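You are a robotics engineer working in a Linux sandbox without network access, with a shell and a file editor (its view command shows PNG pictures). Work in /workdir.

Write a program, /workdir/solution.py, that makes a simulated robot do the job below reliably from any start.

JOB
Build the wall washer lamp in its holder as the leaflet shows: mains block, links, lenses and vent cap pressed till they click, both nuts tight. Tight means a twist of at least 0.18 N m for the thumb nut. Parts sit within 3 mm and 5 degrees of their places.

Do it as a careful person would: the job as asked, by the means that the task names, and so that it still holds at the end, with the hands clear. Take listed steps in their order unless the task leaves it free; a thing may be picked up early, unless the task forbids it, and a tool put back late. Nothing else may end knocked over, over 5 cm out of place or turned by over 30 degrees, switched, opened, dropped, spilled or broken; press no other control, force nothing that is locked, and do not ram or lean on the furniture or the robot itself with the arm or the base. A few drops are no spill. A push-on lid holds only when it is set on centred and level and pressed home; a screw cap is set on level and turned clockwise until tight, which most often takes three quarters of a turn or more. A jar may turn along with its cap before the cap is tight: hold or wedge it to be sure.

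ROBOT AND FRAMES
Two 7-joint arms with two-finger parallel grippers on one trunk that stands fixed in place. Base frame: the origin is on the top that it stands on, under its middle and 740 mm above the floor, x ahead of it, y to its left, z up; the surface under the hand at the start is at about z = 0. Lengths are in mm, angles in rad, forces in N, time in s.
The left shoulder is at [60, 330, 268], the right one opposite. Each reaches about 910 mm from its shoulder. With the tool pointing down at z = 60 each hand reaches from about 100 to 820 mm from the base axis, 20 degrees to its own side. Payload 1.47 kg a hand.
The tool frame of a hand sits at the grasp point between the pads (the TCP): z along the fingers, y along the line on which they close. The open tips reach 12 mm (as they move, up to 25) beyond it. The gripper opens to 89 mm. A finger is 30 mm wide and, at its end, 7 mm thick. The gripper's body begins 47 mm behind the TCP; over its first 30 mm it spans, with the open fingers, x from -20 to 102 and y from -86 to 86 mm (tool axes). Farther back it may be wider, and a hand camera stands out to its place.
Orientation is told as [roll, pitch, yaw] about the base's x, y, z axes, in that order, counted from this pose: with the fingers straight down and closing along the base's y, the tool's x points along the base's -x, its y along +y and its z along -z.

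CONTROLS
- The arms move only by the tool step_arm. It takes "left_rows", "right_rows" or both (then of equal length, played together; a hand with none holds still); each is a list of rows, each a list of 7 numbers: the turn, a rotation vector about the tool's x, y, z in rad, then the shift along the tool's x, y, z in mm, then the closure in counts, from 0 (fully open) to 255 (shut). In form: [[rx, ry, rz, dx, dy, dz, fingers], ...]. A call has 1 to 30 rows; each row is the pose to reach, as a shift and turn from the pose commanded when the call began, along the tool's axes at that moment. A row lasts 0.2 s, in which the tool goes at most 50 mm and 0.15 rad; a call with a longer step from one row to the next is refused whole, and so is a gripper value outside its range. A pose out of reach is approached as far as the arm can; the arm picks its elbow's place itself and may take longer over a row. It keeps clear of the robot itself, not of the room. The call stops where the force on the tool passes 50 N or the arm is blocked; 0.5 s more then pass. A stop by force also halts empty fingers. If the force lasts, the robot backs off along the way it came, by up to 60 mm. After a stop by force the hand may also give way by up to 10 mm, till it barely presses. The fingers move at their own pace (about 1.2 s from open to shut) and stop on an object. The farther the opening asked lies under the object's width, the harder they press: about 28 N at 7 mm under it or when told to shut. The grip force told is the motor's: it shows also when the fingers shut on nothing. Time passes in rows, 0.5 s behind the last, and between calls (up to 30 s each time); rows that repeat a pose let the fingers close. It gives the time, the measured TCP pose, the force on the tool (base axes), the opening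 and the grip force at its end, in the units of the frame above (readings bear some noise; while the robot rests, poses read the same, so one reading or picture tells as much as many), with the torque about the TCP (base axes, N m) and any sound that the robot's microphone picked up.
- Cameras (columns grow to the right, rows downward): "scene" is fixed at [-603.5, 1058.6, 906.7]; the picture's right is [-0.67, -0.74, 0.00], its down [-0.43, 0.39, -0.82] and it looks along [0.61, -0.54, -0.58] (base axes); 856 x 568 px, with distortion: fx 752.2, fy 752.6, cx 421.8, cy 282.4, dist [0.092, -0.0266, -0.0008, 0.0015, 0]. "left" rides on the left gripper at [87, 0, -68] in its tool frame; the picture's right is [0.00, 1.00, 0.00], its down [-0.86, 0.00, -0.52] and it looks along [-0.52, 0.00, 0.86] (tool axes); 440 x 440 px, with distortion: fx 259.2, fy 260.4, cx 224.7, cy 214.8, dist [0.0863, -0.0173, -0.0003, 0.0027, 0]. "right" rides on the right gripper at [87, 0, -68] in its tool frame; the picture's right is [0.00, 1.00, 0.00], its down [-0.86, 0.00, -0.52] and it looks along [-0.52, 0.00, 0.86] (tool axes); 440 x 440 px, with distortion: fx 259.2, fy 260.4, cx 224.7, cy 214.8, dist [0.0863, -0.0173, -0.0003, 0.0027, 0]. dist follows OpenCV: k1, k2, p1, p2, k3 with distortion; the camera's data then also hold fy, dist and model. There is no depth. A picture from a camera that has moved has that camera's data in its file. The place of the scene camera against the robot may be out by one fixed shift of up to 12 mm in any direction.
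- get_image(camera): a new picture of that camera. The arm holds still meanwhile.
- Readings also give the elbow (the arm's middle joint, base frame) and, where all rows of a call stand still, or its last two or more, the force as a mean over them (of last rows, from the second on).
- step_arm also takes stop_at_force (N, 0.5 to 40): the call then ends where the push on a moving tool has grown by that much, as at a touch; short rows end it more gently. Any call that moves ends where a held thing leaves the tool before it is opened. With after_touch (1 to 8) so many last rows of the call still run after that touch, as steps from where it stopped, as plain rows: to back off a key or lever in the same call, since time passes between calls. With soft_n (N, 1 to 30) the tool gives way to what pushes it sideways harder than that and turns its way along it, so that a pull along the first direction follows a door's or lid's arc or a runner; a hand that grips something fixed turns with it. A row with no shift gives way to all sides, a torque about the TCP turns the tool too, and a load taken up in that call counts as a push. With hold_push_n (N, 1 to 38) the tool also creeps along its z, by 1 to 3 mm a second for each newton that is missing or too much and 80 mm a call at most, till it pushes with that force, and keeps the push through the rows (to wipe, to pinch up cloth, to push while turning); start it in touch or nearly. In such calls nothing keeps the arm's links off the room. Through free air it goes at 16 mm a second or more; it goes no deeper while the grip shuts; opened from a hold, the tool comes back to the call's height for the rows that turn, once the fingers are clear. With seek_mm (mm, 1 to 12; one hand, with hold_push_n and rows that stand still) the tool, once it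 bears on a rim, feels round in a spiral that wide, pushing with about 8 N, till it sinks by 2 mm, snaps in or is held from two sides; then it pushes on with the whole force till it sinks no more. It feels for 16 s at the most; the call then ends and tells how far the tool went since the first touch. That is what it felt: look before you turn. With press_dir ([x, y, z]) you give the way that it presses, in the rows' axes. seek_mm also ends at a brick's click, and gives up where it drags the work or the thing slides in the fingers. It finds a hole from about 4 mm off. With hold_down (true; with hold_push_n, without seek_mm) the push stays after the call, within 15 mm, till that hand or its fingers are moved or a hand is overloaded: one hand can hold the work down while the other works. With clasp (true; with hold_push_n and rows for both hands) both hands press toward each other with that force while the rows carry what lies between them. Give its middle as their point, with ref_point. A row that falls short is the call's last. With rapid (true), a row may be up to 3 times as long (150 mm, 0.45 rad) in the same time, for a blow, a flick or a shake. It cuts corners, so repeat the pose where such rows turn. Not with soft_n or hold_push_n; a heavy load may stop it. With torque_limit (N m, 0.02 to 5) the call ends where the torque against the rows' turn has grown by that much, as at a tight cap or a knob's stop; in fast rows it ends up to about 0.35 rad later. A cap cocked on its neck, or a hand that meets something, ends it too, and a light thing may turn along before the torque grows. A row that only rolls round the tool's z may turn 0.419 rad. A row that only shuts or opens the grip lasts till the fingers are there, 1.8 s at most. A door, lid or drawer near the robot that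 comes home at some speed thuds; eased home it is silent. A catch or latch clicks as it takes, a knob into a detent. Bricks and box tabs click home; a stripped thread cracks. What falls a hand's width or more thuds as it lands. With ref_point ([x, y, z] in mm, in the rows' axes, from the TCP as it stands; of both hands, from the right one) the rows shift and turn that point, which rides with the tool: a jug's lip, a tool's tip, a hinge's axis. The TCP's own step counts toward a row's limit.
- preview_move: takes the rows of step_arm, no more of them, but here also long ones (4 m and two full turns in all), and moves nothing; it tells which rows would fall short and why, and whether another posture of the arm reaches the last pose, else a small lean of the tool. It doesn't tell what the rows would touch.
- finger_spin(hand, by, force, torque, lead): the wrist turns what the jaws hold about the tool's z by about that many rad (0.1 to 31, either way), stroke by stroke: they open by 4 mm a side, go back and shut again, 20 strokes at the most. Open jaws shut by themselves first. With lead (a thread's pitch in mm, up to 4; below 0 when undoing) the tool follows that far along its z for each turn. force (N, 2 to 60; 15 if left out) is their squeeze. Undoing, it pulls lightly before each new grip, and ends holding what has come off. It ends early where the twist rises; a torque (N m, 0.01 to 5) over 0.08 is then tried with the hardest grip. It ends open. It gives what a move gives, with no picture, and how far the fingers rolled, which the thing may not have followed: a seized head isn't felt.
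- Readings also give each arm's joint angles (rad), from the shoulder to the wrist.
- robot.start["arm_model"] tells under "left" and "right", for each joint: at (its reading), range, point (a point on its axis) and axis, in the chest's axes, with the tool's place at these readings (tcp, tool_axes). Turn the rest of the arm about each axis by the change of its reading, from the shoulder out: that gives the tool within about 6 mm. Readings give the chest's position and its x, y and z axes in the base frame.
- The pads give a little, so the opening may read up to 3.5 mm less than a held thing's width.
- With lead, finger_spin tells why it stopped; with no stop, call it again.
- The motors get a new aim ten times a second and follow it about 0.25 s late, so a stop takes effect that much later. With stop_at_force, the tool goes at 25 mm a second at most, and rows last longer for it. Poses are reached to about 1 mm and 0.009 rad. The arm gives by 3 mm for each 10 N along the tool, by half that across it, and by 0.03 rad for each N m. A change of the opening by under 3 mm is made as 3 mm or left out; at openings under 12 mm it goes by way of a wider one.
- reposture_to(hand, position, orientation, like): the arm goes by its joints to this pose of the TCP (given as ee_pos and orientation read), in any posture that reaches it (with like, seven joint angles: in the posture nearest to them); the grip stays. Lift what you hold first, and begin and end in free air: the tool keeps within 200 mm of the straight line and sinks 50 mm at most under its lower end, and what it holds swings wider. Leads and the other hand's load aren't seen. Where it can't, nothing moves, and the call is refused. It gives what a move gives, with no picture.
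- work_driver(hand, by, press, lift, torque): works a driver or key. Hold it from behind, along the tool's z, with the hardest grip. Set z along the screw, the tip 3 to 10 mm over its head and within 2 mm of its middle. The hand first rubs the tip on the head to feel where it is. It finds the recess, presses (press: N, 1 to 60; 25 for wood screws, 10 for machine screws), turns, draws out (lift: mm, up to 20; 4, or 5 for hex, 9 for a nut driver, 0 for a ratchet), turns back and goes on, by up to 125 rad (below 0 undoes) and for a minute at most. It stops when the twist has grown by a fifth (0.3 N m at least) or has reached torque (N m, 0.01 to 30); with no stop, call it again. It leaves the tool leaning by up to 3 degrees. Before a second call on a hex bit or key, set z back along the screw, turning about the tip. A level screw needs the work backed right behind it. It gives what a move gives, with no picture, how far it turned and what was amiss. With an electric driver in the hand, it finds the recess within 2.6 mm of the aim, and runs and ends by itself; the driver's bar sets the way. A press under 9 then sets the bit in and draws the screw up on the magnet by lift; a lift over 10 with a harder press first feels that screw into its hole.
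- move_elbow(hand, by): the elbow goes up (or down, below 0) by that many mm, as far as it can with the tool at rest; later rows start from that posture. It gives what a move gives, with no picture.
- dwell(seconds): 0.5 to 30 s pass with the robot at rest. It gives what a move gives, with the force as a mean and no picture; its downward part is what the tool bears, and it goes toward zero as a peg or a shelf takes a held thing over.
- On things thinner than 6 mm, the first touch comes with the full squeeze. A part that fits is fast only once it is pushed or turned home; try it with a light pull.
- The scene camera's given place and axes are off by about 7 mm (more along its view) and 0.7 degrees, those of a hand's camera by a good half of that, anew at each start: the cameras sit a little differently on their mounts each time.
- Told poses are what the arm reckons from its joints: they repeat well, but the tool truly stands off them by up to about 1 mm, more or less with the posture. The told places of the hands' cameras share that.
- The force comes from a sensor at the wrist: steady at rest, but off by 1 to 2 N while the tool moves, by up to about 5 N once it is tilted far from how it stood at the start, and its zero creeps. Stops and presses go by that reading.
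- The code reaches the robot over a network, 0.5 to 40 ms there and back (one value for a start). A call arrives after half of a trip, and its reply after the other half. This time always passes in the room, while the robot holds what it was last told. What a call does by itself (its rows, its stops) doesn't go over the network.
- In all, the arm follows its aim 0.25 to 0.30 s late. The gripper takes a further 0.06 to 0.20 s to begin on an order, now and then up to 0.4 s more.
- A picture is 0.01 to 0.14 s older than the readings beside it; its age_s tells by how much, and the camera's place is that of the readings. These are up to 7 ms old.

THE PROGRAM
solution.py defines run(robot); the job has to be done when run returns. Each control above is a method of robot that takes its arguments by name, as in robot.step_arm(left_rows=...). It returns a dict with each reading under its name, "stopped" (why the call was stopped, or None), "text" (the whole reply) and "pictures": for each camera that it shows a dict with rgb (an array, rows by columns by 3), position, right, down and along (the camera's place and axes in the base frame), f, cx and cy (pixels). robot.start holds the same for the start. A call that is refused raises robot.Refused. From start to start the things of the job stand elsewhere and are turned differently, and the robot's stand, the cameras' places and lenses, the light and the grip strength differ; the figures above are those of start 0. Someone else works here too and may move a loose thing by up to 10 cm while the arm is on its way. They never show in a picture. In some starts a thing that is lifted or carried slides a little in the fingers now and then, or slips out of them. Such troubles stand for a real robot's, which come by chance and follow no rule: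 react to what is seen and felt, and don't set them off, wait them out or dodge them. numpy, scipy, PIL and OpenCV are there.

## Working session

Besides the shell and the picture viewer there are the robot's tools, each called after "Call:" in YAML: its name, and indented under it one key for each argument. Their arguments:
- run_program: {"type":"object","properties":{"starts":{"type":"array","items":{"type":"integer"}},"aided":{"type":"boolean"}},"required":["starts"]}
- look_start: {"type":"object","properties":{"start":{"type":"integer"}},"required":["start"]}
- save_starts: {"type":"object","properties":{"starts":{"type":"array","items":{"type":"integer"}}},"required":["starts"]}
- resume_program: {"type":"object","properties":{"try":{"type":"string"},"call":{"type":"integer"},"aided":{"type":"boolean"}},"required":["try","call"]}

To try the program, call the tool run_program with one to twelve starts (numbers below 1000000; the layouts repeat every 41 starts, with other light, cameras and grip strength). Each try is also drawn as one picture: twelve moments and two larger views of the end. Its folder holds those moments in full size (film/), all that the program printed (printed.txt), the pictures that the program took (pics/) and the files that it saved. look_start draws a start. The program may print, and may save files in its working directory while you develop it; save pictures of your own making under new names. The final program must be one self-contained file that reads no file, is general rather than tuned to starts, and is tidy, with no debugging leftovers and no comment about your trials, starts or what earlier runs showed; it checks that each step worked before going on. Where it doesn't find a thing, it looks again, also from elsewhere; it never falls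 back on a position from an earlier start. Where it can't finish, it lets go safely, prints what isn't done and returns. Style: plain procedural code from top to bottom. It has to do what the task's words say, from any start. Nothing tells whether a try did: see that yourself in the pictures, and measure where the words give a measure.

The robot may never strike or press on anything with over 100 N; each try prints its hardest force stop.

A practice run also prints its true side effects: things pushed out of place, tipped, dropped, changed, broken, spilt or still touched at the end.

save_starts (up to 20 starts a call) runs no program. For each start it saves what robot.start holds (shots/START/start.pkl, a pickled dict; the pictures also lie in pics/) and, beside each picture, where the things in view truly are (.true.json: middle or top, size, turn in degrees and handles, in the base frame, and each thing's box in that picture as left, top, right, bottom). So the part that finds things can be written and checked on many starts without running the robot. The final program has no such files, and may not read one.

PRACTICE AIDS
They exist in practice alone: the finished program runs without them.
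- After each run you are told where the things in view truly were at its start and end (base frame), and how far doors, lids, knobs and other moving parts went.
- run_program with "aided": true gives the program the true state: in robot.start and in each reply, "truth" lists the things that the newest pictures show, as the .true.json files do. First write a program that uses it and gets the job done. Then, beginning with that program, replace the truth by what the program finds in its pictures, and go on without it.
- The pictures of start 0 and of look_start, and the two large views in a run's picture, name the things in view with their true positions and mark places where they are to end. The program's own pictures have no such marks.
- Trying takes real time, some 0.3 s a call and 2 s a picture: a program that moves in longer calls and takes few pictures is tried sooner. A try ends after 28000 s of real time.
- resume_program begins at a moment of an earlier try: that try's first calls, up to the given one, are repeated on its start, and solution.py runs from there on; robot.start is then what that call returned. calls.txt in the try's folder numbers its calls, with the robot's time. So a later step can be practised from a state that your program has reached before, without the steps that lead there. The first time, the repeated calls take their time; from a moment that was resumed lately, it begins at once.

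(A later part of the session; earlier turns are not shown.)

```bash
cd /workdir && cat src/7_pick.py
```

```text
# ---------------------------------------------------------------- planning grasps

def handling(width, tips, rim, entered, offset=0.0, probe=(0, 0)):
    """A part's size between the fingers, the height of the fingertips above its underside, how high above
    its seat it stands when it misses it and at most when it has entered, the grip's place along it, and
    the opening and the depth under its top at which the fingertips rest on it."""
    return Record(width=width, tips=tips, rim=rim, entered=entered, offset=offset, probe=probe)


HANDLING = {"driver": handling(40, 7, 5.8, 3, offset=-4), "mains block": handling(36, 6, 11, 6),
            **{f"{colour} module": handling(42, 2, 11, 7, probe=(24, 5)) for colour in DOTS},
            "link": handling(16, 4, 9.9, 6.5, offset=4), "reflector": handling(38, 6, 5, 3.2, probe=(22, 0)),
            "lens": handling(38, 5, 4, 2.8), "cover": handling(58, 16, 20.1, 10, probe=(36, 9.1)),
            "nut": handling(26, 5, 16.5, 12), "vent cap": handling(22, 3, 9.3, 5)}
WRIST_TURNS = (0, 0.8, -0.8, 1.6, -1.6)


def is_upright(part):
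    return lean_of(part.pose) < 0.1


def lowest(pose, points):
    return place(pose, points)[:, 2].min()


def building_grips(part):
    """The grips with which an upright part can be built in, as (the part's pose or one that looks the same,
    the hand's pose in the part's frame, width)."""
    how, turns = HANDLING[part.kind], SHAPES[part.kind].turns or 16
    grips = [frame(how.offset, 0, how.tips + tip_length(how.width), turn) for turn in (0, PI)]
    return [(part.pose @ frame(heading=2 * PI * k / turns), grip, how.width) for grip in grips for k in range(turns)]


def flank_headings(part):
    """The headings across which the fingers meet the part squarely."""
    x, y, z = part.pose[:3, :3].T
    if SHAPES[part.kind].turns == 0:
        if abs(z[2]) > 0.99:
            return np.arange(16) * PI / 8
        x = y = np.cross(z, [0, 0, 1])
    return {np.arctan2(axis[1], axis[0]) + side for axis in (x, y, z) if abs(axis[2]) < 0.12 for side in (PI / 2, -PI / 2)}


def flank_grips(part, headings, tilts):
    """Grips on the flanks of a part however it rests, with the fingers' corners just clear of what it rests on."""
    grips = []
    for heading in headings:
        turned = frame(*part.pose[:2, 3], 0, heading)
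        points = place(inverse(turned) @ part.pose, SHAPES[part.kind].points)
        right, left = points[:, 1].min(), points[:, 1].max()
        flanks = [points[abs(points[:, 1] - side) < 1.2] for side in (left, right)]
        low, high = np.max([flank.min(0) for flank in flanks], 0), np.min([flank.max(0) for flank in flanks], 0)
        width, tip, span = left - right, tip_length(left - right), high[0] - low[0]
        headroom = max((high[2] - low[2]) / 2 - 4.5, 0) * (SHAPES[part.kind].turns > 0)
        for tilt, out, on_pad in product(tilts, (0, 0.2 * span, 0.38 * span) if 15 < span < 60 else (0,), (0, 8, -8, 12, -12)):
            middle = (low + high) / 2 + [np.copysign(out, tilt), 0, 0]
            grasp = frame(*middle, tilt=tilt) @ frame(-on_pad, 0, tip - 7)
            grasp = shifted(grasp, z=max(points[:, 2].min() + 1.5 - lowest(grasp, oblong(30, 1, -tip)), 0))
            along, _, up = place(inverse(grasp), middle + [0, 0, headroom])
            if width < 70 and abs(along) < 13 and up > -tip - 1:
                grips.append((part.pose, inverse(part.pose) @ turned @ grasp, width))
    return grips


def finger_room(bench, part, grasp, width):
    """The widest of a few openings with which the hand comes into this pose clear of all else, or None."""
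    for opening in int(width + 0.5) + np.array([16, 11, 7]):
        cloud = np.vstack([place(grasp @ frame(z=back), hand_points(opening)) for back in (0, 14, 45, 85)])
        if cloud[:, 2].min() > 0.5 and gap(bench.tall, cloud, 1) > 0 and gap(low_obstacles(bench, part), cloud, 4) > 2.5:
            return opening
    return None


def ease(arm, pose, width, fold=EASY_FOLD):
    """How easily the arm grips something of this width in this pose; negative where it cannot."""
    spare = reach_left(arm, pose, fold, width)
    if spare > 0:
        spare = min(spare, reach_left(arm, at_least(drawn_back(pose), pose[2, 3] + 90), fold, width))
    if spare < 0 or ruled_out(arm, pose, 6):
        return min(spare, -5)
    return min(spare, 70) * (1 - 0.1 * abs(polar(arm, pose)[3]) - 0.5 * lean_of(pose))


def grasp_plans(bench, part, grips, worth, fold=EASY_FOLD):
    """The ways to take the part with these grips, best first: easy to reach, with room for the fingers,
    and with a high worth(arm, grip, width) for what is to follow."""
    plans = []
    for arm, (pose, grip, width) in product(bench.arms, grips):
        at_part = ease(arm, pose @ grip, width, fold)
        onward = worth(arm, grip, width) if at_part > 0 else 0
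        if onward > 0:
            plans.append(Record(arm=arm, part=part, pose=pose, grip=grip, width=width, fold=fold, spare=at_part,
                                ease=np.sqrt(at_part * onward) - 3 * arm.parked))
    tight = []
    for plan in sorted(plans, key=lambda plan: -plan.ease):
        opening = finger_room(bench, part, plan.pose @ plan.grip, plan.width)
        if opening and opening > plan.width + 15:
            yield plan
        elif opening:
            tight.append((round(opening - plan.width), plan))
    yield from (plan for _, plan in sorted(tight, key=lambda entry: -entry[0]))


def building_plans(bench, part, seat):
    return grasp_plans(bench, part, building_grips(part), lambda arm, grip, width: ease(arm, seat @ grip, width, TIGHTEST_FOLD))


def moving_plans(bench, part, skew=0.0):
    """The best few ways to take the part however it rests, with the fingers square to it or askew by an angle."""
    headings = [heading + skew for heading in flank_headings(part)]
    grips = flank_grips(part, headings, (0, 0.13, 0.22, 0.3, 0.36, 0.43, 0.52, 0.7, -0.26, -0.4, -0.52, -0.7))
    return islice(grasp_plans(bench, part, grips, lambda arm, grip, width: 70 - np.hypot(*grip[:2, 3]), TIGHTEST_FOLD + 14), 10)


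def turning_tilt(part, grip, width):
    """How far to tilt the hand back so that a tipped part comes upright, or from upside down onto its side:
    (how poorly that does, from its miss in angle and the fall that is left; the hand's tilt)."""
    grasp, hand = part.pose @ grip, hand_points(int(width))
    top = place(frame(heading=-heading_of(grasp)), part.pose[:3, 2])
    wanted = np.arctan2(top[0], top[2]) % (2 * PI)
    wanted -= PI / 2 * (wanted > 2)
    options = []
    for tilt in np.radians([-45, -55, -65, -72]):
        fall = lowest(frame(tilt=tilt) @ inverse(grip), SHAPES[part.kind].points) - lowest(frame(tilt=tilt), hand) + 1.5
        options.append((abs(lean_of(grasp) - tilt - wanted) / 0.25 + max(fall, 0) / 9, tilt))
    return min(options)


def turning_plans(bench, part):
    top = part.pose[:3, 2]
    headings = [heading for heading in flank_headings(part) if abs(np.cross(top, frame(heading=heading)[:3, 0])[2]) < 0.15]
    grips = flank_grips(part, headings, (0, 0.2, 0.4, 0.6))
    return grasp_plans(bench, part, grips, lambda arm, grip, width: 70 - 30 * turning_tilt(part, grip, width)[0])


def useful_plans(bench, part, seat):
    return building_plans(bench, part, seat) if is_upright(part) else turning_plans(bench, part)


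def free_places(bench, plan, tilt, turns, near):
    """Hand poses with this tilt and one of these wrist turns in which the planned grip puts the part down
    on free mat, those nearest to the given poses first."""
    arm, form = plan.arm, SHAPES[plan.part.kind]
    in_hand, hand = inverse(plan.grip), hand_points(int(plan.width + 16))
    tilted = frame(tilt=tilt)
    height = max(-lowest(tilted @ in_hand, form.points), 1.5 - lowest(tilted, hand_points(int(plan.width))))
    body = place(in_hand, box_surface(*zip(form.points.min(0), form.points.max(0)), 9))
    obstacles = bench.tall + low_obstacles(bench, plan.part)
    spots = [frame(x, y, height) for x in range(130, 520, 35) for y in range(-630, 631, 35) if on_bench(bench, [x, y, 0], 560)]
    spots.sort(key=lambda spot: sum(distance(spot, pose) for pose in near))
    for spot, turn in product(spots, turns):
        pose = spot @ frame(heading=polar(arm, spot)[0] + turn) @ tilted
        if ease(arm, pose, plan.width) > 12 and gap(obstacles, place(pose, body), 40) > 25 + 14 * (tilt < -0.75) \
                and gap(obstacles, place(pose, hand)) > 12:
            yield pose


def better_places(bench, plan, seat):
    """Hand poses that put the part down, resting as it does now, where it can be built in or turned over."""
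    others = Record(**{**vars(bench), "loose": [other for other in bench.loose if other is not plan.part]})
    for pose in free_places(bench, plan, tilt_of(plan.pose @ plan.grip), WRIST_TURNS, [plan.pose, plan.pose, seat]):
        onward = next(useful_plans(others, Record(kind=plan.part.kind, pose=pose @ inverse(plan.grip)), seat), None)
        if onward and onward.spare > 15 and onward.ease > 18:
            yield pose


# ---------------------------------------------------------------- picking up and putting down

def turned_like(pose, other, turns):
    """The pose that looks like the first one and is turned most nearly like the other."""
    step = inverse(pose) @ other
    angle = np.arctan2(step[1, 0] - step[0, 1], step[0, 0] + step[1, 1])
    return pose @ frame(heading=round(angle * turns / (2 * PI)) * 2 * PI / turns if turns else angle)


def look_closely(plan):
    """Measures the planned part from close by and brings the plan up to date."""
    arm, bench, kind = plan.arm, plan.arm.bench, plan.part.kind
    heading = heading_of(plan.pose @ plan.grip)
    middle = place(plan.pose, [0, 0, SHAPES[kind].height / 2]) + [0, 0, 8]
    view = look_at(arm, place(frame(*middle, heading), [110 * (kind == "cover"), 0, 12 * (kind == "cover")]), heading)
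    if view is None:
        arm.dead_ends.append(plan.pose @ plan.grip)
        raise Failed(f"the {arm.name} hand has no place to look at the {kind} from")
    bench.loose = [part for part in bench.loose if part is not plan.part]
    part = examine(bench, view, kind, plan.pose, None if is_upright(plan.part) else plan.pose)
    if part is None:
        bench.lost = plan.pose
        fetch_unclear(bench, view, kind, plan.pose)
        raise Failed(f"the {kind} is not where it was")
    pose = turned_like(part.pose, plan.pose, SHAPES[kind].turns)
    if turn_between(pose, plan.pose) > 0.3 or reach_left(arm, pose @ plan.grip, plan.fold - 8, plan.width) < 0:
        raise Failed(f"the {kind} lies otherwise than it seemed")
    plan.part, plan.pose = part, pose


def straddle(plan):
    """Brings the open fingers down on both sides of the planned part. Returns the hand's pose on the way back out."""
    arm, bench, kind = plan.arm, plan.arm.bench, plan.part.kind
    look_closely(plan)
    form, grasp = SHAPES[kind], plan.pose @ plan.grip
    if lean_of(grasp) > 0.05:
        arm.dead_ends.append(grasp)
    opening = finger_room(bench, plan.part, grasp, plan.width)
    if opening is None:
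        raise Failed(f"no room for the fingers at the {kind}")
    set_opening(arm, opening)
    over = place(plan.pose, form.points)[:, 2].max() - lowest(grasp, hand_points(opening)) + 13
    above = grasp @ frame(z=over / grasp[2, 2])
    travel(arm, above, grasp)
    pose, outline, _ = fit_edges(take_view(arm), form, plan.pose, (0, 1))
    note("pregrasp", pose[:2, 3] - plan.pose[:2, 3], outline, opening, over)  #dev
    if outline < 0.3 or distance(pose, plan.pose) > 3.5:
        raise Failed(f"the {kind} has been moved")
    settle(arm, above, 1.0)
    if glide(arm, grasp[:3, 3] - hand_pose(arm)[:3, 3], 5, 2.5) and height_over(arm, grasp) > 2:
        play(arm, arc(arm, hand_pose(arm), above))
        raise Failed(f"a finger came down on something at the {kind}")
    settle(arm, grasp, 0.6, 10)
    return above


def pick(plan):
    """Takes the part from the mat and notes how it sits in the hand."""
    arm, bench, kind = plan.arm, plan.arm.bench, plan.part.kind
    above, opening = straddle(plan), arm.opening
    set_opening(arm, plan.width - 9)
    width = reading(arm, "grip_width")
    if not plan.width - 3 < width < plan.width + 1.5:
        note("width", width, plan.width)  #dev
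        set_opening(arm, opening)
        play(arm, arc(arm, hand_pose(arm), above))
        raise Failed(f"the fingers did not close on the {kind}")
    planned, found = inverse(plan.grip), inverse(hand_pose(arm)) @ plan.pose
    slack = found[:3, 3] - planned[:3, 3]
    arm.held = Record(kind=kind, width=width, in_hand=shifted(planned, slack[0], 0, slack[2]), origin=hand_pose(arm))
    bench.loose = [part for part in bench.loose if part is not plan.part]
    if DEV.truth: take_view(arm)  #dev
    note("gripped", width, reading(arm, "finger_force"), slack, truth_off(hand_pose(arm) @ arm.held.in_hand, kind))  #dev
    rise(arm, 12)


def square_up(plan, skew):
    """Turns a part that lies askew between the fingers by shutting them on it."""
    arm = plan.arm
    above, opening = straddle(plan), arm.opening
    set_opening(arm, 0)
    note("squared", np.degrees(skew), reading(arm, "grip_width"), plan.width)  #dev
    set_opening(arm, opening)
    play(arm, arc(arm, hand_pose(arm), above))
    middle = plan.pose[:3, 3]
    plan.part.pose = frame(*middle, skew) @ frame(*-middle) @ plan.pose


def let_go(arm, held, height):
    """Opens the fingers a little and lifts them off the part."""
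    arm.held = None
    set_opening(arm, held.width + 9)
    rise(arm, height)


def nearest_rest(kind, pose):
    """The resting pose on the mat that a part takes when it is let go in this pose."""
    form = SHAPES[kind]
    middle, options = place(pose, form.points.mean(0)), []
    for rest, k in product(form.rests, range(form.turns or 24)):
        option = rest @ frame(heading=2 * PI * k / (form.turns or 24))
        options.append(frame(*middle[:2]) @ turned_like(frame(), pose @ inverse(option), 0) @ option)
    return min(options, key=lambda option: turn_between(option, pose))


def put_down(arm, places):
    """Sets the held part on the mat with the hand in the first of these poses that proves free,
    or else where it was taken from, or else straight under the hand."""
    held = arm.held
    for goal in chain(islice(places, 6), [held.origin]):
        if go(arm, shifted(goal, z=26), [goal]):
            settle(arm, shifted(goal, z=26), 1.5)
            lower(arm, 26.5, 3, 1.5)
            note("put", hand_pose(arm)[:3, 3] - goal[:3, 3], np.degrees(polar(arm, goal)[3:5]), reading(arm, "joint angles"))  #dev
            if height_over(arm, goal) < 8 or goal is held.origin:
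                break
            rise(arm, 26)
    else:
        note("TROUBLE put straight down", hand_pose(arm)[:3, 3])  #dev
        lower(arm, lowest(hand_pose(arm) @ held.in_hand, SHAPES[held.kind].points) + 0.5, 3, 1.5)
    part = Record(kind=held.kind, pose=nearest_rest(held.kind, hand_pose(arm) @ held.in_hand), merit=0.6, coarseness=1.0)
    let_go(arm, held, 32)
    arm.bench.loose.append(part)


def move_to_better_place(bench, part, seat):
    """Moves a part that cannot be used from where it lies; or else turns it where it is,
    or moves a neighbour that is in the fingers' way."""
    for plan in moving_plans(bench, part):
        if next(better_places(bench, plan, seat), None) is not None:
            note("relay", part.kind, plan.arm.name, plan.pose[:2, 3], np.degrees(polar(plan.arm, plan.pose @ plan.grip)[3:5]), polar(plan.arm, plan.pose @ plan.grip)[1], plan.width, plan.spare)  #dev
            pick(plan)
            put_down(plan.arm, better_places(bench, plan, seat))
            return
    for skew in (0.4, -0.4, 0.6, -0.6) * (SHAPES[part.kind].turns > 0):
        for plan in moving_plans(bench, part, skew):
            note("relay skew", part.kind, plan.arm.name, plan.pose[:2, 3], np.degrees(polar(plan.arm, plan.pose @ plan.grip)[3:5]), polar(plan.arm, plan.pose @ plan.grip)[1], plan.width, plan.spare)  #dev
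            square_up(plan, skew)
            return
    neighbours = [other for other in bench.loose if other.kind != "cover" and 0 < distance(other.pose, part.pose) < 85]
    neighbours.sort(key=lambda other: distance(other.pose, part.pose))
    plan = next((plan for other in neighbours for plan in moving_plans(bench, other)), None)
    if plan is None:
        bench.loose, bench.lost = [other for other in bench.loose if other is not part], part.pose
        for arm in bench.arms:
            arm.dead_ends = []
        raise Failed(f"the {part.kind} is out of reach")
    note("relay neighbour", plan.part.kind, plan.pose[:2, 3])  #dev
    pick(plan)
    places = free_places(bench, plan, tilt_of(plan.pose @ plan.grip), WRIST_TURNS, [plan.pose])
    put_down(plan.arm, (pose for pose in places if distance(pose, part.pose) > 130))


def turn_over(bench, plan):
    """Picks a tipped part up, tilts the hand far back and puts the part down on its next face."""
    cost, tilt = turning_tilt(plan.part, plan.grip, plan.width)
    note("turn", plan.part.kind, plan.arm.name, np.degrees([lean_of(plan.pose), lean_of(plan.pose @ plan.grip), tilt]), cost, plan.width)  #dev
    pick(plan)
    put_down(plan.arm, free_places(bench, plan, tilt, (1.2, -1.2), [plan.pose]))
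    straighten(plan.arm, polar(plan.arm, hand_pose(plan.arm))[0])


def put_aside(arm):
    """Sets the held part on free mat, near where it was taken from."""
    held = arm.held
    plan = Record(arm=arm, part=Record(kind=held.kind), grip=inverse(held.in_hand), width=held.width)
    put_down(arm, free_places(arm.bench, plan, tilt_of(held.origin), WRIST_TURNS, [held.origin]))


# ---------------------------------------------------------------- getting lost parts back

def stray_plans(bench, kind, patch):
    """Ways to pinch whatever lies at the patch with the fingertips above the known things, the lowest and narrowest first."""
    solids, plans = lamp_surface(bench) + low_obstacles(Record(lamp=None, built=[], loose=bench.loose)), []
    for k, along in product(range(24), (0, 11, -11, 17, -17)):
        turned = frame(*patch.mean(0)[:2], 0, heading_of(bench.lamp) + k * PI / 12)
        points = place(inverse(turned), patch)
        between = points[abs(points[:, 0] - along) < 15, 1]
        if len(between) < len(patch) / 3 or np.ptp(between) > 76:
            continue
        width, middle = np.ptp(between), (between.min() + between.max()) / 2
        opening = int(min(width + 22, 86))
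        sweep = box_surface((-15, 15), (-opening / 2, opening / 2), (0, 0.1), 4) + [along, middle, 0]
        for tips in np.arange(2, patch[0, 2] + 12, 2):
            grasp = turned @ frame(along, middle, tips + tip_length(width - 4))
            if gap(solids, place(shifted(turned, z=tips), sweep), 3) > 1.5 \
                    and gap(solids + bench.tall, place(grasp, hand_points(opening)), 3) > 1.5:
                plans += [(tips + 0.5 * width + 0.4 * abs(along) + 3 * arm.parked,
                           Record(arm=arm, part=Record(kind=kind), grasp=grasp, width=width, opening=opening))
                          for arm in bench.arms if ease(arm, grasp, width, TIGHTEST_FOLD) > 0]
                break
    return [plan for _, plan in sorted(plans, key=lambda entry: entry[0])]


def fetch_stray(bench, kind, patch, higher=0):
    """Pinches what lies at the patch, unless it is fixed there, and sets it on free mat. Returns whether it did."""
    plans = stray_plans(bench, kind, patch)
    note("stray", kind, place(inverse(bench.lamp), patch.mean(0)), len(patch), len(plans), truth_near(frame(*patch.mean(0)), kind))  #dev
    plan = next((plan for plan in plans[:4] if reaches(plan.arm, shifted(plan.grasp, z=60), plan.grasp)), None)
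    if plan is None:
        return False
    arm, grasp = plan.arm, shifted(plan.grasp, z=higher)
    set_opening(arm, plan.opening)
    if lower(arm, height_over(arm, grasp), 4, 2.5):
        rise(arm, 2.5)
    set_opening(arm, 0, soft_n=8)
    width = reading(arm, "grip_width")
    note("pinch", place(inverse(bench.lamp), hand_pose(arm)[:3, 3]), np.degrees(wrap(heading_of(grasp) - heading_of(bench.lamp))), height_over(arm, grasp), plan.width, width)  #dev
    if width < 7 or lower(arm, -7, 4, 0.5):
        set_opening(arm, plan.opening)
        rise(arm, 45)
        return False
    rise(arm, 35, 5)
    plan.width, plan.grip = reading(arm, "grip_width"), frame(z=tip_length(width) + 25)
    arm.held = held = Record(kind=kind, width=plan.width, in_hand=inverse(plan.grip), origin=shifted(grasp, z=2))
    for goal in islice(free_places(bench, plan, 0, WRIST_TURNS, [grasp]), 6):
        if go(arm, shifted(goal, z=10), [shifted(goal, z=-24)]):
            lower(arm, 34, 3, 1.6)
            let_go(arm, held, 45)
            bench.lost = frame(*goal[:2, 3])
            view = look_at(arm, bench.lost[:3, 3] + [0, 0, 12], heading_of(goal))
            if view is not None:
                examine(bench, view, kind, bench.lost)
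            return True
    return False


def fetch_unclear(bench, view, kind, spot):
    """Takes a fallen part that shows near the spot but cannot be made out, as it leans on another, to free mat."""
    patches = suspects(bench, view, kind) if kind in bench.fallen - {"cover"} else []
    for patch in patches:
        if distance(frame(*patch.mean(0)), spot) < 30:
            fetch_stray(bench, kind, patch)
            return


def drag_stray(bench, patch):
    """Rests the shut fingertips on what lies at the patch and draws it off the side of the lamp."""
    across = place(inverse(bench.lamp), patch.mean(0))[1]
    shift = bench.lamp[:3, 1] * np.copysign(max(80 - abs(across), 25), across)
    for arm, turn in product(sorted(bench.arms, key=lambda arm: arm.parked), (0, PI)):
        touch, arm.opening = frame(*patch.mean(0), heading_of(bench.lamp) + turn) @ frame(z=tip_length(0)), 0
        if ease(arm, touch, 0, TIGHTEST_FOLD) > 0 and reaches(arm, shifted(touch, z=50), touch, shifted(touch, *shift)):
            lower(arm, 55, 4, 2.5)
            stopped = glide(arm, shift, 10, 3)
            note("drag", across, hand_pose(arm)[:3, 3] - touch[:3, 3], stopped)  #dev
            rise(arm, 45)
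            return


def clear_lamp(bench, kind):
    """Takes what has fallen on or against the lamp to the mat, trying several heights of grip."""
    for attempt, higher in enumerate((0, 5, -2, 0, 10, -2, 0)):
        patches = strays_on_lamp(bench)
        if not patches:
            return
        patch = patches[attempt % len(patches)]
        if not fetch_stray(bench, kind, patch, higher) and higher < 0:
            drag_stray(bench, patch)


def inspect(bench, kind, spot):
    """Looks from close by whether a part of this kind lies at the spot."""
    for arm in sorted(bench.arms, key=lambda arm: abs(polar(arm, spot)[1] - 400) + 150 * arm.parked):
        view = look_at(arm, spot[:3, 3] + [0, 0, 20], polar(arm, spot)[0])
        if view is not None:
            if examine(bench, view, kind, spot) is None:
                fetch_unclear(bench, view, kind, spot)
            return


def search(bench, kind, wanted, around, tries=None):
    """Looks again from above, nearest to a place first, till so many parts of this kind are known."""
    bench.searches += 1
    shift = 12 * (bench.searches % 3 - 1)
    places = [(arm, bearing + shift, radius, height) for radius, height in ((290, 330), (470, 400))
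              for arm in bench.arms for bearing in range(-90, 110, 30)]
    places.sort(key=lambda at: distance(around, from_polar(at[0], at[0].side * np.radians(at[1]), at[2], 0)))
    inspected = []
    for arm, bearing, radius, height in places[:tries]:
        if len(of_kind(bench, kind)) >= wanted:
            return
        arm.opening = WIDE_OPEN
        for view in overhead_views(arm, [bearing], radius, height):
            take_in(bench, view)
            patches = suspects(bench, view, kind) if kind in bench.fallen - {"cover"} else []
            spots = sorted((frame(*patch.mean(0)[:2]) for patch in patches), key=lambda spot: distance(around, spot))
            note("search", kind, len(of_kind(bench, kind)), wanted, [spot[:2, 3] for spot in spots])  #dev
            for spot in spots[:3]:
                if len(of_kind(bench, kind)) < wanted and all(distance(spot, other) > 15 for other in inspected):
                    inspected.append(spot)
                    inspect(bench, kind, spot)
```

```bash
cd /workdir && cat src/8_build.py; cat dev.py
```

```text
# ---------------------------------------------------------------- building

def step(kind, x, z, gauge, gauge_x, gauge_z, fastening=None):
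    """A part, its seat along the lamp, the feature by which the seat is measured, and how it is made fast."""
    return Record(kind=kind, seat=frame(x, 0, z), gauge=gauge, gauge_at=frame(gauge_x, 0, gauge_z), fastening=fastening)


TIGHTENING, PITCH = 0.27, 1.25
STEPS = [
    step("driver", -123, PLATE, "post", -93, PLATE),
    step("mains block", -167, PLATE, "pins", -167, PLATE, "press"),
    *(step(f"{colour} module", x, PLATE, "dot", x, PLATE) for colour, x in DOTS.items()),
    *(step("link", x - 31, 33, "post", x - 31, PLATE, "press") for x in DOTS.values()),
    *(step("reflector", x, 33, f"{colour} module", x, PLATE) for colour, x in DOTS.items()),
    *(step("lens", x, 49, "reflector", x, 33, "press") for x in DOTS.values()),
    step("cover", LAMP_MIDDLE, PLATE, "stud", STUDS[0], STUD_TOP),
    *(step("nut", x, 65.4, "stud", x, STUD_TOP, "screw") for x in STUDS),
    step("vent cap", -133, 65.4, "spigot", -133, 74.5, "press"),
]


def gauge(arm, feature, at, heading):
    """Measures a feature of the lamp, given in the lamp's frame. Returns its pose."""
    form, guess = SHAPES[feature], arm.lamp @ at
    view = look_at(arm, place(guess, [0, 0, form.height]), heading)
    if view is None:
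        return guess
    merit, pose = measure(view, form, guess)
    note("gauge", feature, merit, place(inverse(guess), pose[:3, 3]), truth_near(guess, "finned"))  #dev
    return pose if merit > 0.4 and distance(pose, guess) < 4 else guess


def find_seat(arm, step, heading):
    seat = gauge(arm, step.gauge, step.gauge_at, heading) @ inverse(step.gauge_at) @ step.seat
    if step.kind == "cover":
        first = place(seat, [STUDS[0] - LAMP_MIDDLE, 0, 0])
        second = gauge(arm, step.gauge, frame(STUDS[1], 0, STUD_TOP), heading)[:3, 3]
        seat = frame(*(first + second)[:2] / 2, PLATE, np.arctan2(*(second - first)[1::-1]))
    return seat


def clicked(bench):
    return bench.heard.rfind("snap") > bench.heard.rfind("pop")


def come_near(arm, goal, rim):
    """Lowers the held part till it is just above the rim of its seat."""
    if lower(arm, height_over(arm, goal) - rim - 2, 4, 2):
        rise(arm, 2)


def touch_down(arm, goal, force):
    """Lowers the held part till it bears with this force. Returns the hand's height over the goal."""
    if not lower(arm, height_over(arm, goal) + 2 + force / 2, force):
        lower(arm, 9, force)
    return height_over(arm, goal)


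def feel_into_seat(arm, goal, attempts):
    """Lowers the held part at places round the goal till it sinks into its seat. Returns whether it did."""
    kind = arm.held.kind
    how, jams = HANDLING[kind], 0
    come_near(arm, goal, how.rim)
    height = height_over(arm, goal) - 2
    for attempt in range(attempts):
        spread, angle = 0.45 * np.sqrt(attempt), 2.4 * attempt
        settle(arm, shifted(goal, spread * np.cos(angle), spread * np.sin(angle), height + 1.5), 0.35, SHAPES[kind].radius)
        for force, deep in ((4, 2.6), (10, how.entered)):
            height = touch_down(arm, goal, force)
            note("poke", attempt, force, place(inverse(goal), hand_pose(arm)[:3, 3]), np.degrees(wrap(heading_of(hand_pose(arm)) - heading_of(goal))), arm.bench.heard)  #dev
            if height < deep or clicked(arm.bench):
                return True
            if height > how.rim - 0.8:
                break
        rise(arm, 2)
        jams += height < how.rim - 3
        if jams == 4:
            break
    rise(arm, how.rim + 4, 3)
    return False


def feel_slide(arm, goal):
    """Sets the held part on the rim beside its seat. Returns how far it has slid down in the fingers."""
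    rim = HANDLING[arm.held.kind].rim
    settle(arm, at_least(goal @ frame(0, 4.5), hand_pose(arm)[2, 3]), 0.8)
    come_near(arm, goal, rim)
    slide = touch_down(arm, goal, 4) - rim
    note("slide", arm.held.kind, slide)  #dev
    rise(arm, 4)
    return slide


def set_in_seat(arm, goal):
    """Sets the held part in its seat, allowing for a slide in the fingers."""
    held = arm.held
    if DEV.always_slide: feel_slide(arm, goal)  #dev
    if feel_into_seat(arm, goal, 1):
        return
    slide, attempts = feel_slide(arm, goal), 24
    if abs(slide) > 2:
        goal, held.in_hand, attempts = shifted(goal, z=slide), shifted(held.in_hand, z=-slide), 6
    if not feel_into_seat(arm, goal, attempts):
        rise(arm, 8)
        raise Failed(f"the {held.kind} does not go into its seat")


def press(arm, forces):
    """Presses down with each force in turn till there is a click."""
    for force in forces:
        if not clicked(arm.bench):
            lower(arm, 0.65 * force + 3, force, 1.0)
            note("press", force, hand_pose(arm)[:3, 3], arm.bench.heard)  #dev


def feel_top(arm, part):
    """Rests the fingertips on a part that has just been let go. Returns how far it stands above its seat."""
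    opening, depth = HANDLING[part.kind].probe
    top = place(part.pose, [0, 0, SHAPES[part.kind].height - depth + tip_length(opening)])
    goal = frame(*top, heading_of(hand_pose(arm)))
    set_opening(arm, opening)
    if not lower(arm, height_over(arm, goal) - 7, 4, 2.5):
        lower(arm, height_over(arm, goal) + 6, 4)
    note("top", part.kind, place(inverse(goal), hand_pose(arm)[:3, 3]))  #dev
    return height_over(arm, goal)


def screw_tight(arm, goal):
    """Spins the nut down its stud. Returns whether it then holds the tightening twist without turning."""
    bench, arm.held = arm.bench, None
    for _ in range(7):
        bench.reply = bench.robot.finger_spin(hand=arm.name, by=31, force=20, torque=TIGHTENING, lead=PITCH)
        note("spin", height_over(arm, goal), bench.reply["stopped"], bench.reply["text"].split("fingers rolled")[-1].split())  #dev
        stopped, arm.opening = bench.reply["stopped"], reading(arm, "grip_width")
        if height_over(arm, goal) < 1:
            rise(arm, 2 - height_over(arm, goal))
        if stopped:
            set_opening(arm, 0)
            pose = hand_pose(arm)
            stopped = play(arm, [pose @ frame(heading=-0.008 * k) for k in range(1, 23)], torque_limit=TIGHTENING)
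            note("twist", stopped, turn_between(pose, hand_pose(arm)), reading(arm, "grip_width"), reading(arm, "finger_force"))  #dev
            if stopped and "torque" in stopped:
                return True
    return False


def take_back(arm, held, grasp, fastening):
    """Grips a part that does not seem to sit right and lifts it off, unless it is a push fit
    that withstands a light pull. Returns whether the part came off."""
    bench = arm.bench
    set_opening(arm, held.width + 12)
    settle(arm, at_least(grasp, hand_pose(arm)[2, 3]), 0.6)
    lower(arm, height_over(arm, grasp), 5, 2.5)
    for _ in range(4 * (fastening == "screw")):
        bench.reply = bench.robot.finger_spin(hand=arm.name, by=-31, force=20, torque=3 * TIGHTENING, lead=-PITCH)
        note("undo", height_over(arm, grasp), bench.reply["stopped"], bench.reply["text"].split("fingers rolled")[-1].split(), reading(arm, "grip_width"))  #dev
        if bench.reply["stopped"]:
            break
    set_opening(arm, held.width - 9)
    arm.held = held
    if lower(arm, -6, 4, 0.5) and fastening == "press":
        let_go(arm, held, 40)
        return False
    rise(arm, HANDLING[held.kind].rim + 10, 3)
    return True


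def build_in(plan, step):
    """Picks the part, sets it in its seat, makes it fast and checks by click, twist and height that it is home."""
    arm, bench, form = plan.arm, plan.arm.bench, SHAPES[step.kind]
    if abs(reading(arm, "joint angles")[2]) > 0.9:
        straighten(arm, polar(arm, arm.lamp)[0])
    part = Record(kind=step.kind, pose=find_seat(arm, step, heading_of(arm.lamp @ plan.grip)))
    pick(plan)
    held, goal = arm.held, part.pose @ inverse(arm.held.in_hand)
    hover = shifted(goal, z=72 if step.kind == "cover" else max(32, HANDLING[step.kind].rim + 12))
    travel(arm, hover, goal)
    settle(arm, hover, 0.8, form.radius)
    if DEV.truth: take_view(arm)  #dev
    note("hover", 0, [0, 0, 0], 0, truth_off(hand_pose(arm) @ arm.held.in_hand, step.kind))  #dev
    bench.heard = ""
    set_in_seat(arm, goal)
    if step.fastening == "press":
        press(arm, (12, 20))
    tight = step.fastening != "screw" or screw_tight(arm, goal)
    grasp = hand_pose(arm)
    let_go(arm, held, form.height + 12)
    home = clicked(bench)
    if not home:
        high = feel_top(arm, part)
        if step.fastening == "press" and high < 3.5:
            press(arm, (24, 32, 40, 40))
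        home = clicked(bench) if step.fastening == "press" else tight and abs(high) < 2.6
        rise(arm, 18)
    if not home and take_back(arm, held, grasp, step.fastening):
        bench.fallen.add(step.kind)
        raise Failed(f"the {step.kind} did not go home")
    bench.built.append(part)
    if DEV.truth: take_view(arm)  #dev
    note("check", step.kind, home, truth_off(part.pose, step.kind))  #dev


def parts_for(bench, step):
    """The loose parts that can serve for a step, which are searched for where some are missing."""
    wanted = sum(later.kind == step.kind for later in STEPS[len(bench.built):])
    around = bench.lamp @ step.seat
    if bench.lost is not None:
        if step.kind in bench.fallen:
            clear_lamp(bench, step.kind)
        around = bench.lost
        search(bench, step.kind, wanted, around, 4)
    bench.lost = None
    for _ in range(2):
        if not of_kind(bench, step.kind):
            bench.fallen.add(step.kind)
            search(bench, step.kind, 1, around)
    return sorted(of_kind(bench, step.kind), key=lambda part: -part.merit)[:wanted]


def do_step(bench, step):
    """Builds in the step's part, after moving it or turning it over if need be, and starts anew after
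    a mishap. Returns the arm that did it."""
    seat, trouble = bench.lamp @ step.seat, f"the {step.kind} does not come to lie within reach"
    for _ in range(24):
        try:
            for arm in bench.arms:
                if arm.held:
                    put_aside(arm)
            parts = parts_for(bench, step)
            if not parts:
                trouble = f"no {step.kind} is to be seen"
                break
            plan = next((plan for part in parts for plan in useful_plans(bench, part, seat)), None)
            if plan is None:
                move_to_better_place(bench, parts[0], seat)
            elif not is_upright(plan.part):
                turn_over(bench, plan)
            else:
                note("== plan", step.kind, plan.arm.name, plan.pose[:2, 3], round(plan.ease))  #dev
                build_in(plan, step)
                return plan.arm
        except (Failed, bench.robot.Refused) as mishap:
            trouble = str(mishap)
            note("TROUBLE", trouble)  #dev
    raise Failed(trouble)


def withdraw(bench):
    """Puts down what is still held and takes the hands well clear of the bench."""
    for arm in sorted(bench.arms, key=lambda arm: arm.parked):
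        try:
            if arm.held:
                put_aside(arm)
            park(arm)
        except (Failed, bench.robot.Refused) as mishap:
            print(f"The {arm.name} hand could not withdraw: {mishap}.")


def run(robot):
    bench = Record(robot=robot, reply=robot.start, heard="", lamp=None, loose=[], built=[], lost=None, searches=0,
                   fallen=set(), overview=None)
    bench.arms = [make_arm(bench, "left", 1), make_arm(bench, "right", -1)]
    bench.tall = robot_blocks(bench.arms)
    try:
        if not dev_resume(bench):  #dev
            survey(bench)
        for step in STEPS[len(bench.built):]:
            dev_checkpoint(bench)  #dev
            remember_lamp(do_step(bench, step))
        print("The lamp is built.")
    except (Failed, robot.Refused) as trouble:
        print(f"Stopped: {trouble}. Not built in: {', '.join(step.kind for step in STEPS[len(bench.built):])}.")
        note("TROUBLE FINAL", trouble)  #dev
    withdraw(bench)


# ---- dev hooks
import os, pickle, time, traceback, glob
np.set_printoptions(precision=2, suppress=True, linewidth=250)
DEV = Record(always_slide=False, calls=0, truth=[], t=0.0, t0=time.time())
def fmt(a):
    if isinstance(a, (float, np.floating)): return "%.2f" % a
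    if isinstance(a, (list, tuple)): return "(" + " ".join(fmt(x) for x in a) + ")"
    return str(a)
def note(*a):
    with open("log.txt", "a") as f: print("%d %.0f" % (DEV.calls, DEV.t), *map(fmt, a), file=f)
def truth_near(pose, name=""):
    key = name.split()[-1] if name else ""
    key = {"block": "mains"}.get(key, key)
    T = [t for t in DEV.truth if key in t["name"]]
    if not T: return ""
    t = min(T, key=lambda t: np.hypot(*(np.array(t["centre"][:2]) - pose[:2, 3])))
    return "| T %s %s yaw %s tilt %s z %s" % (t["name"], t["centre"][:2], t["yaw"], t["tilt"], t["foot_top_z"])
def truth_off(pose, kind):
    key = {"block": "mains"}.get(kind.split()[-1], kind.split()[-1])
    T = [t for t in DEV.truth if key in t["name"]]
    if not T: return ""
    c = place(pose, [-4.5 * (kind == "cover"), 0, SHAPES[kind].height / 2])
    t = min(T, key=lambda t: np.linalg.norm(np.array(t["centre"]) - c))
    d = (np.array(t["centre"]) - c) @ pose[:3, :3]
    if np.linalg.norm(d) > 22: return "| no truth"
    turn = np.degrees(wrap(2 * (np.radians(t["yaw"]) - heading_of(pose))) / 2) if SHAPES[kind].turns else 0
    lean = np.degrees(lean_of(pose))
    return "| off %s turn %.0f tilt %s%s" % (d.round(1), turn if lean < 5 else 0, t["tilt"], " SLIP" if np.linalg.norm(d) > 3.2 or abs(t["tilt"] - lean) > 2.5 else "")
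class Spy:
    def __init__(s, r): s.r = r; s.start = r.start; s.Refused = r.Refused
    def __getattr__(s, n):
        f = getattr(s.r, n)
        def g(**k):
            DEV.calls += 1
            r = f(**k)
            DEV.t = r.get("t", DEV.t)
            if n == "get_image":
                DEV.truth = r.get("truth", [])
                if DEV.truth:
                    with open("truth.txt", "a") as o: print(repr((DEV.calls, DEV.truth)), file=o)
            h = [l for l in r["text"].splitlines() if l.startswith("heard") and "snap" not in l]
            if h or (r.get("stopped") and "as much as was asked" not in r["stopped"]): note("!!", n, h, r.get("stopped"))
            return r
        return g
def dev_checkpoint(bench):
    keep = {k: v for k, v in vars(bench).items() if k not in ("robot", "reply", "arms", "overview")}
    keep["arms_"] = [{k: v for k, v in vars(a).items() if k != "bench"} for a in bench.arms]
    pickle.dump((DEV.calls, keep), open("state_%02d.pkl" % len(bench.built), "wb"))
    note("checkpoint", len(bench.built), "real", round(time.time() - DEV.t0))
def dev_resume(bench):
    if not RESUME: return False
    DEV.calls, keep = pickle.load(open(RESUME, "rb"))
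    note("resumed")
    for a, d in zip(bench.arms, keep.pop("arms_")): vars(a).update(d)
    vars(bench).update(keep)
    if len(bench.tall) < 9 or bench.tall[0].half[2] > 100: bench.tall = robot_blocks(bench.arms) + bench.tall[5:]
    remember_lamp(min(bench.arms, key=lambda arm: arm.parked))
    return True
_run = run
def run(robot):
    spy = Spy(robot)
    if "arm_model" not in spy.start: spy.start = dict(spy.start, arm_model={s: {"point": [[60, y, 0]]} for s, y in (("left", 330), ("right", -330))})
    try: _run(spy)
    except Exception:
        note(traceback.format_exc()); print(traceback.format_exc()[-600:])
    note("end real", round(time.time() - DEV.t0))
# deliberate drops
DEV.drop_p, DEV.drop_lamp, DEV.drop_kinds, DEV.drop_max = 0.0, 0.5, None, 99
_play, _pick = play, pick
DEV.plan_drop, DEV.rng, DEV.dropped = None, None, []
def pick(plan):
    if DEV.rng is None: DEV.rng = np.random.RandomState(int(abs(plan.arm.mount[0]) * 1e6) % 100000 + getattr(DEV, "seed", 0))
    kind = plan.part.kind; n = len(plan.arm.bench.built)
    ok = (DEV.drop_kinds is None or kind in DEV.drop_kinds) and len(DEV.dropped) < DEV.drop_max and n not in DEV.dropped and plan.fold == EASY_FOLD and is_upright(plan.part)
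    DEV.plan_drop = None
    if ok and DEV.rng.rand() < DEV.drop_p:
        DEV.plan_drop = ("lamp", DEV.rng.uniform(8, 65)) if DEV.rng.rand() < DEV.drop_lamp else ("row", DEV.rng.randint(0, 12))
    _pick(plan)
def play(arm, poses, **options):
    if DEV.plan_drop and arm.held and not options:
        for k, pose in enumerate(poses):
            how, value = DEV.plan_drop
            u, v, z = place(inverse(arm.bench.lamp), (pose @ arm.held.in_hand)[:3, 3])
            if z < 50: continue
            if how == "row": DEV.plan_drop = (how, value - 1)
            if (how == "row" and value <= 0) or (how == "lamp" and abs(v) < value and abs(u + 43) < 180):
                DEV.plan_drop = None; DEV.dropped.append(len(arm.bench.built))
                first = max(k - 18, 0)
                if first: _play(arm, poses[:first])
                rows = rows_to(arm, (poses + [poses[-1]] * 2)[first:k + 2]); R = rows[arm.name + "_rows"]
                for r in R[k - first:]: r[6] = int(max(255 * (1 - (arm.held.width + 14) / WIDE_OPEN), 0))
                arm.bench.reply = arm.bench.robot.step_arm(**rows)
                note("DELIBERATE", how, arm.held.kind, np.array([u, v, z]))
                return _play(arm, [hand_pose(arm)] * 2 + [hand_pose(arm)] * 2)
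    return _play(arm, poses, **options)
```

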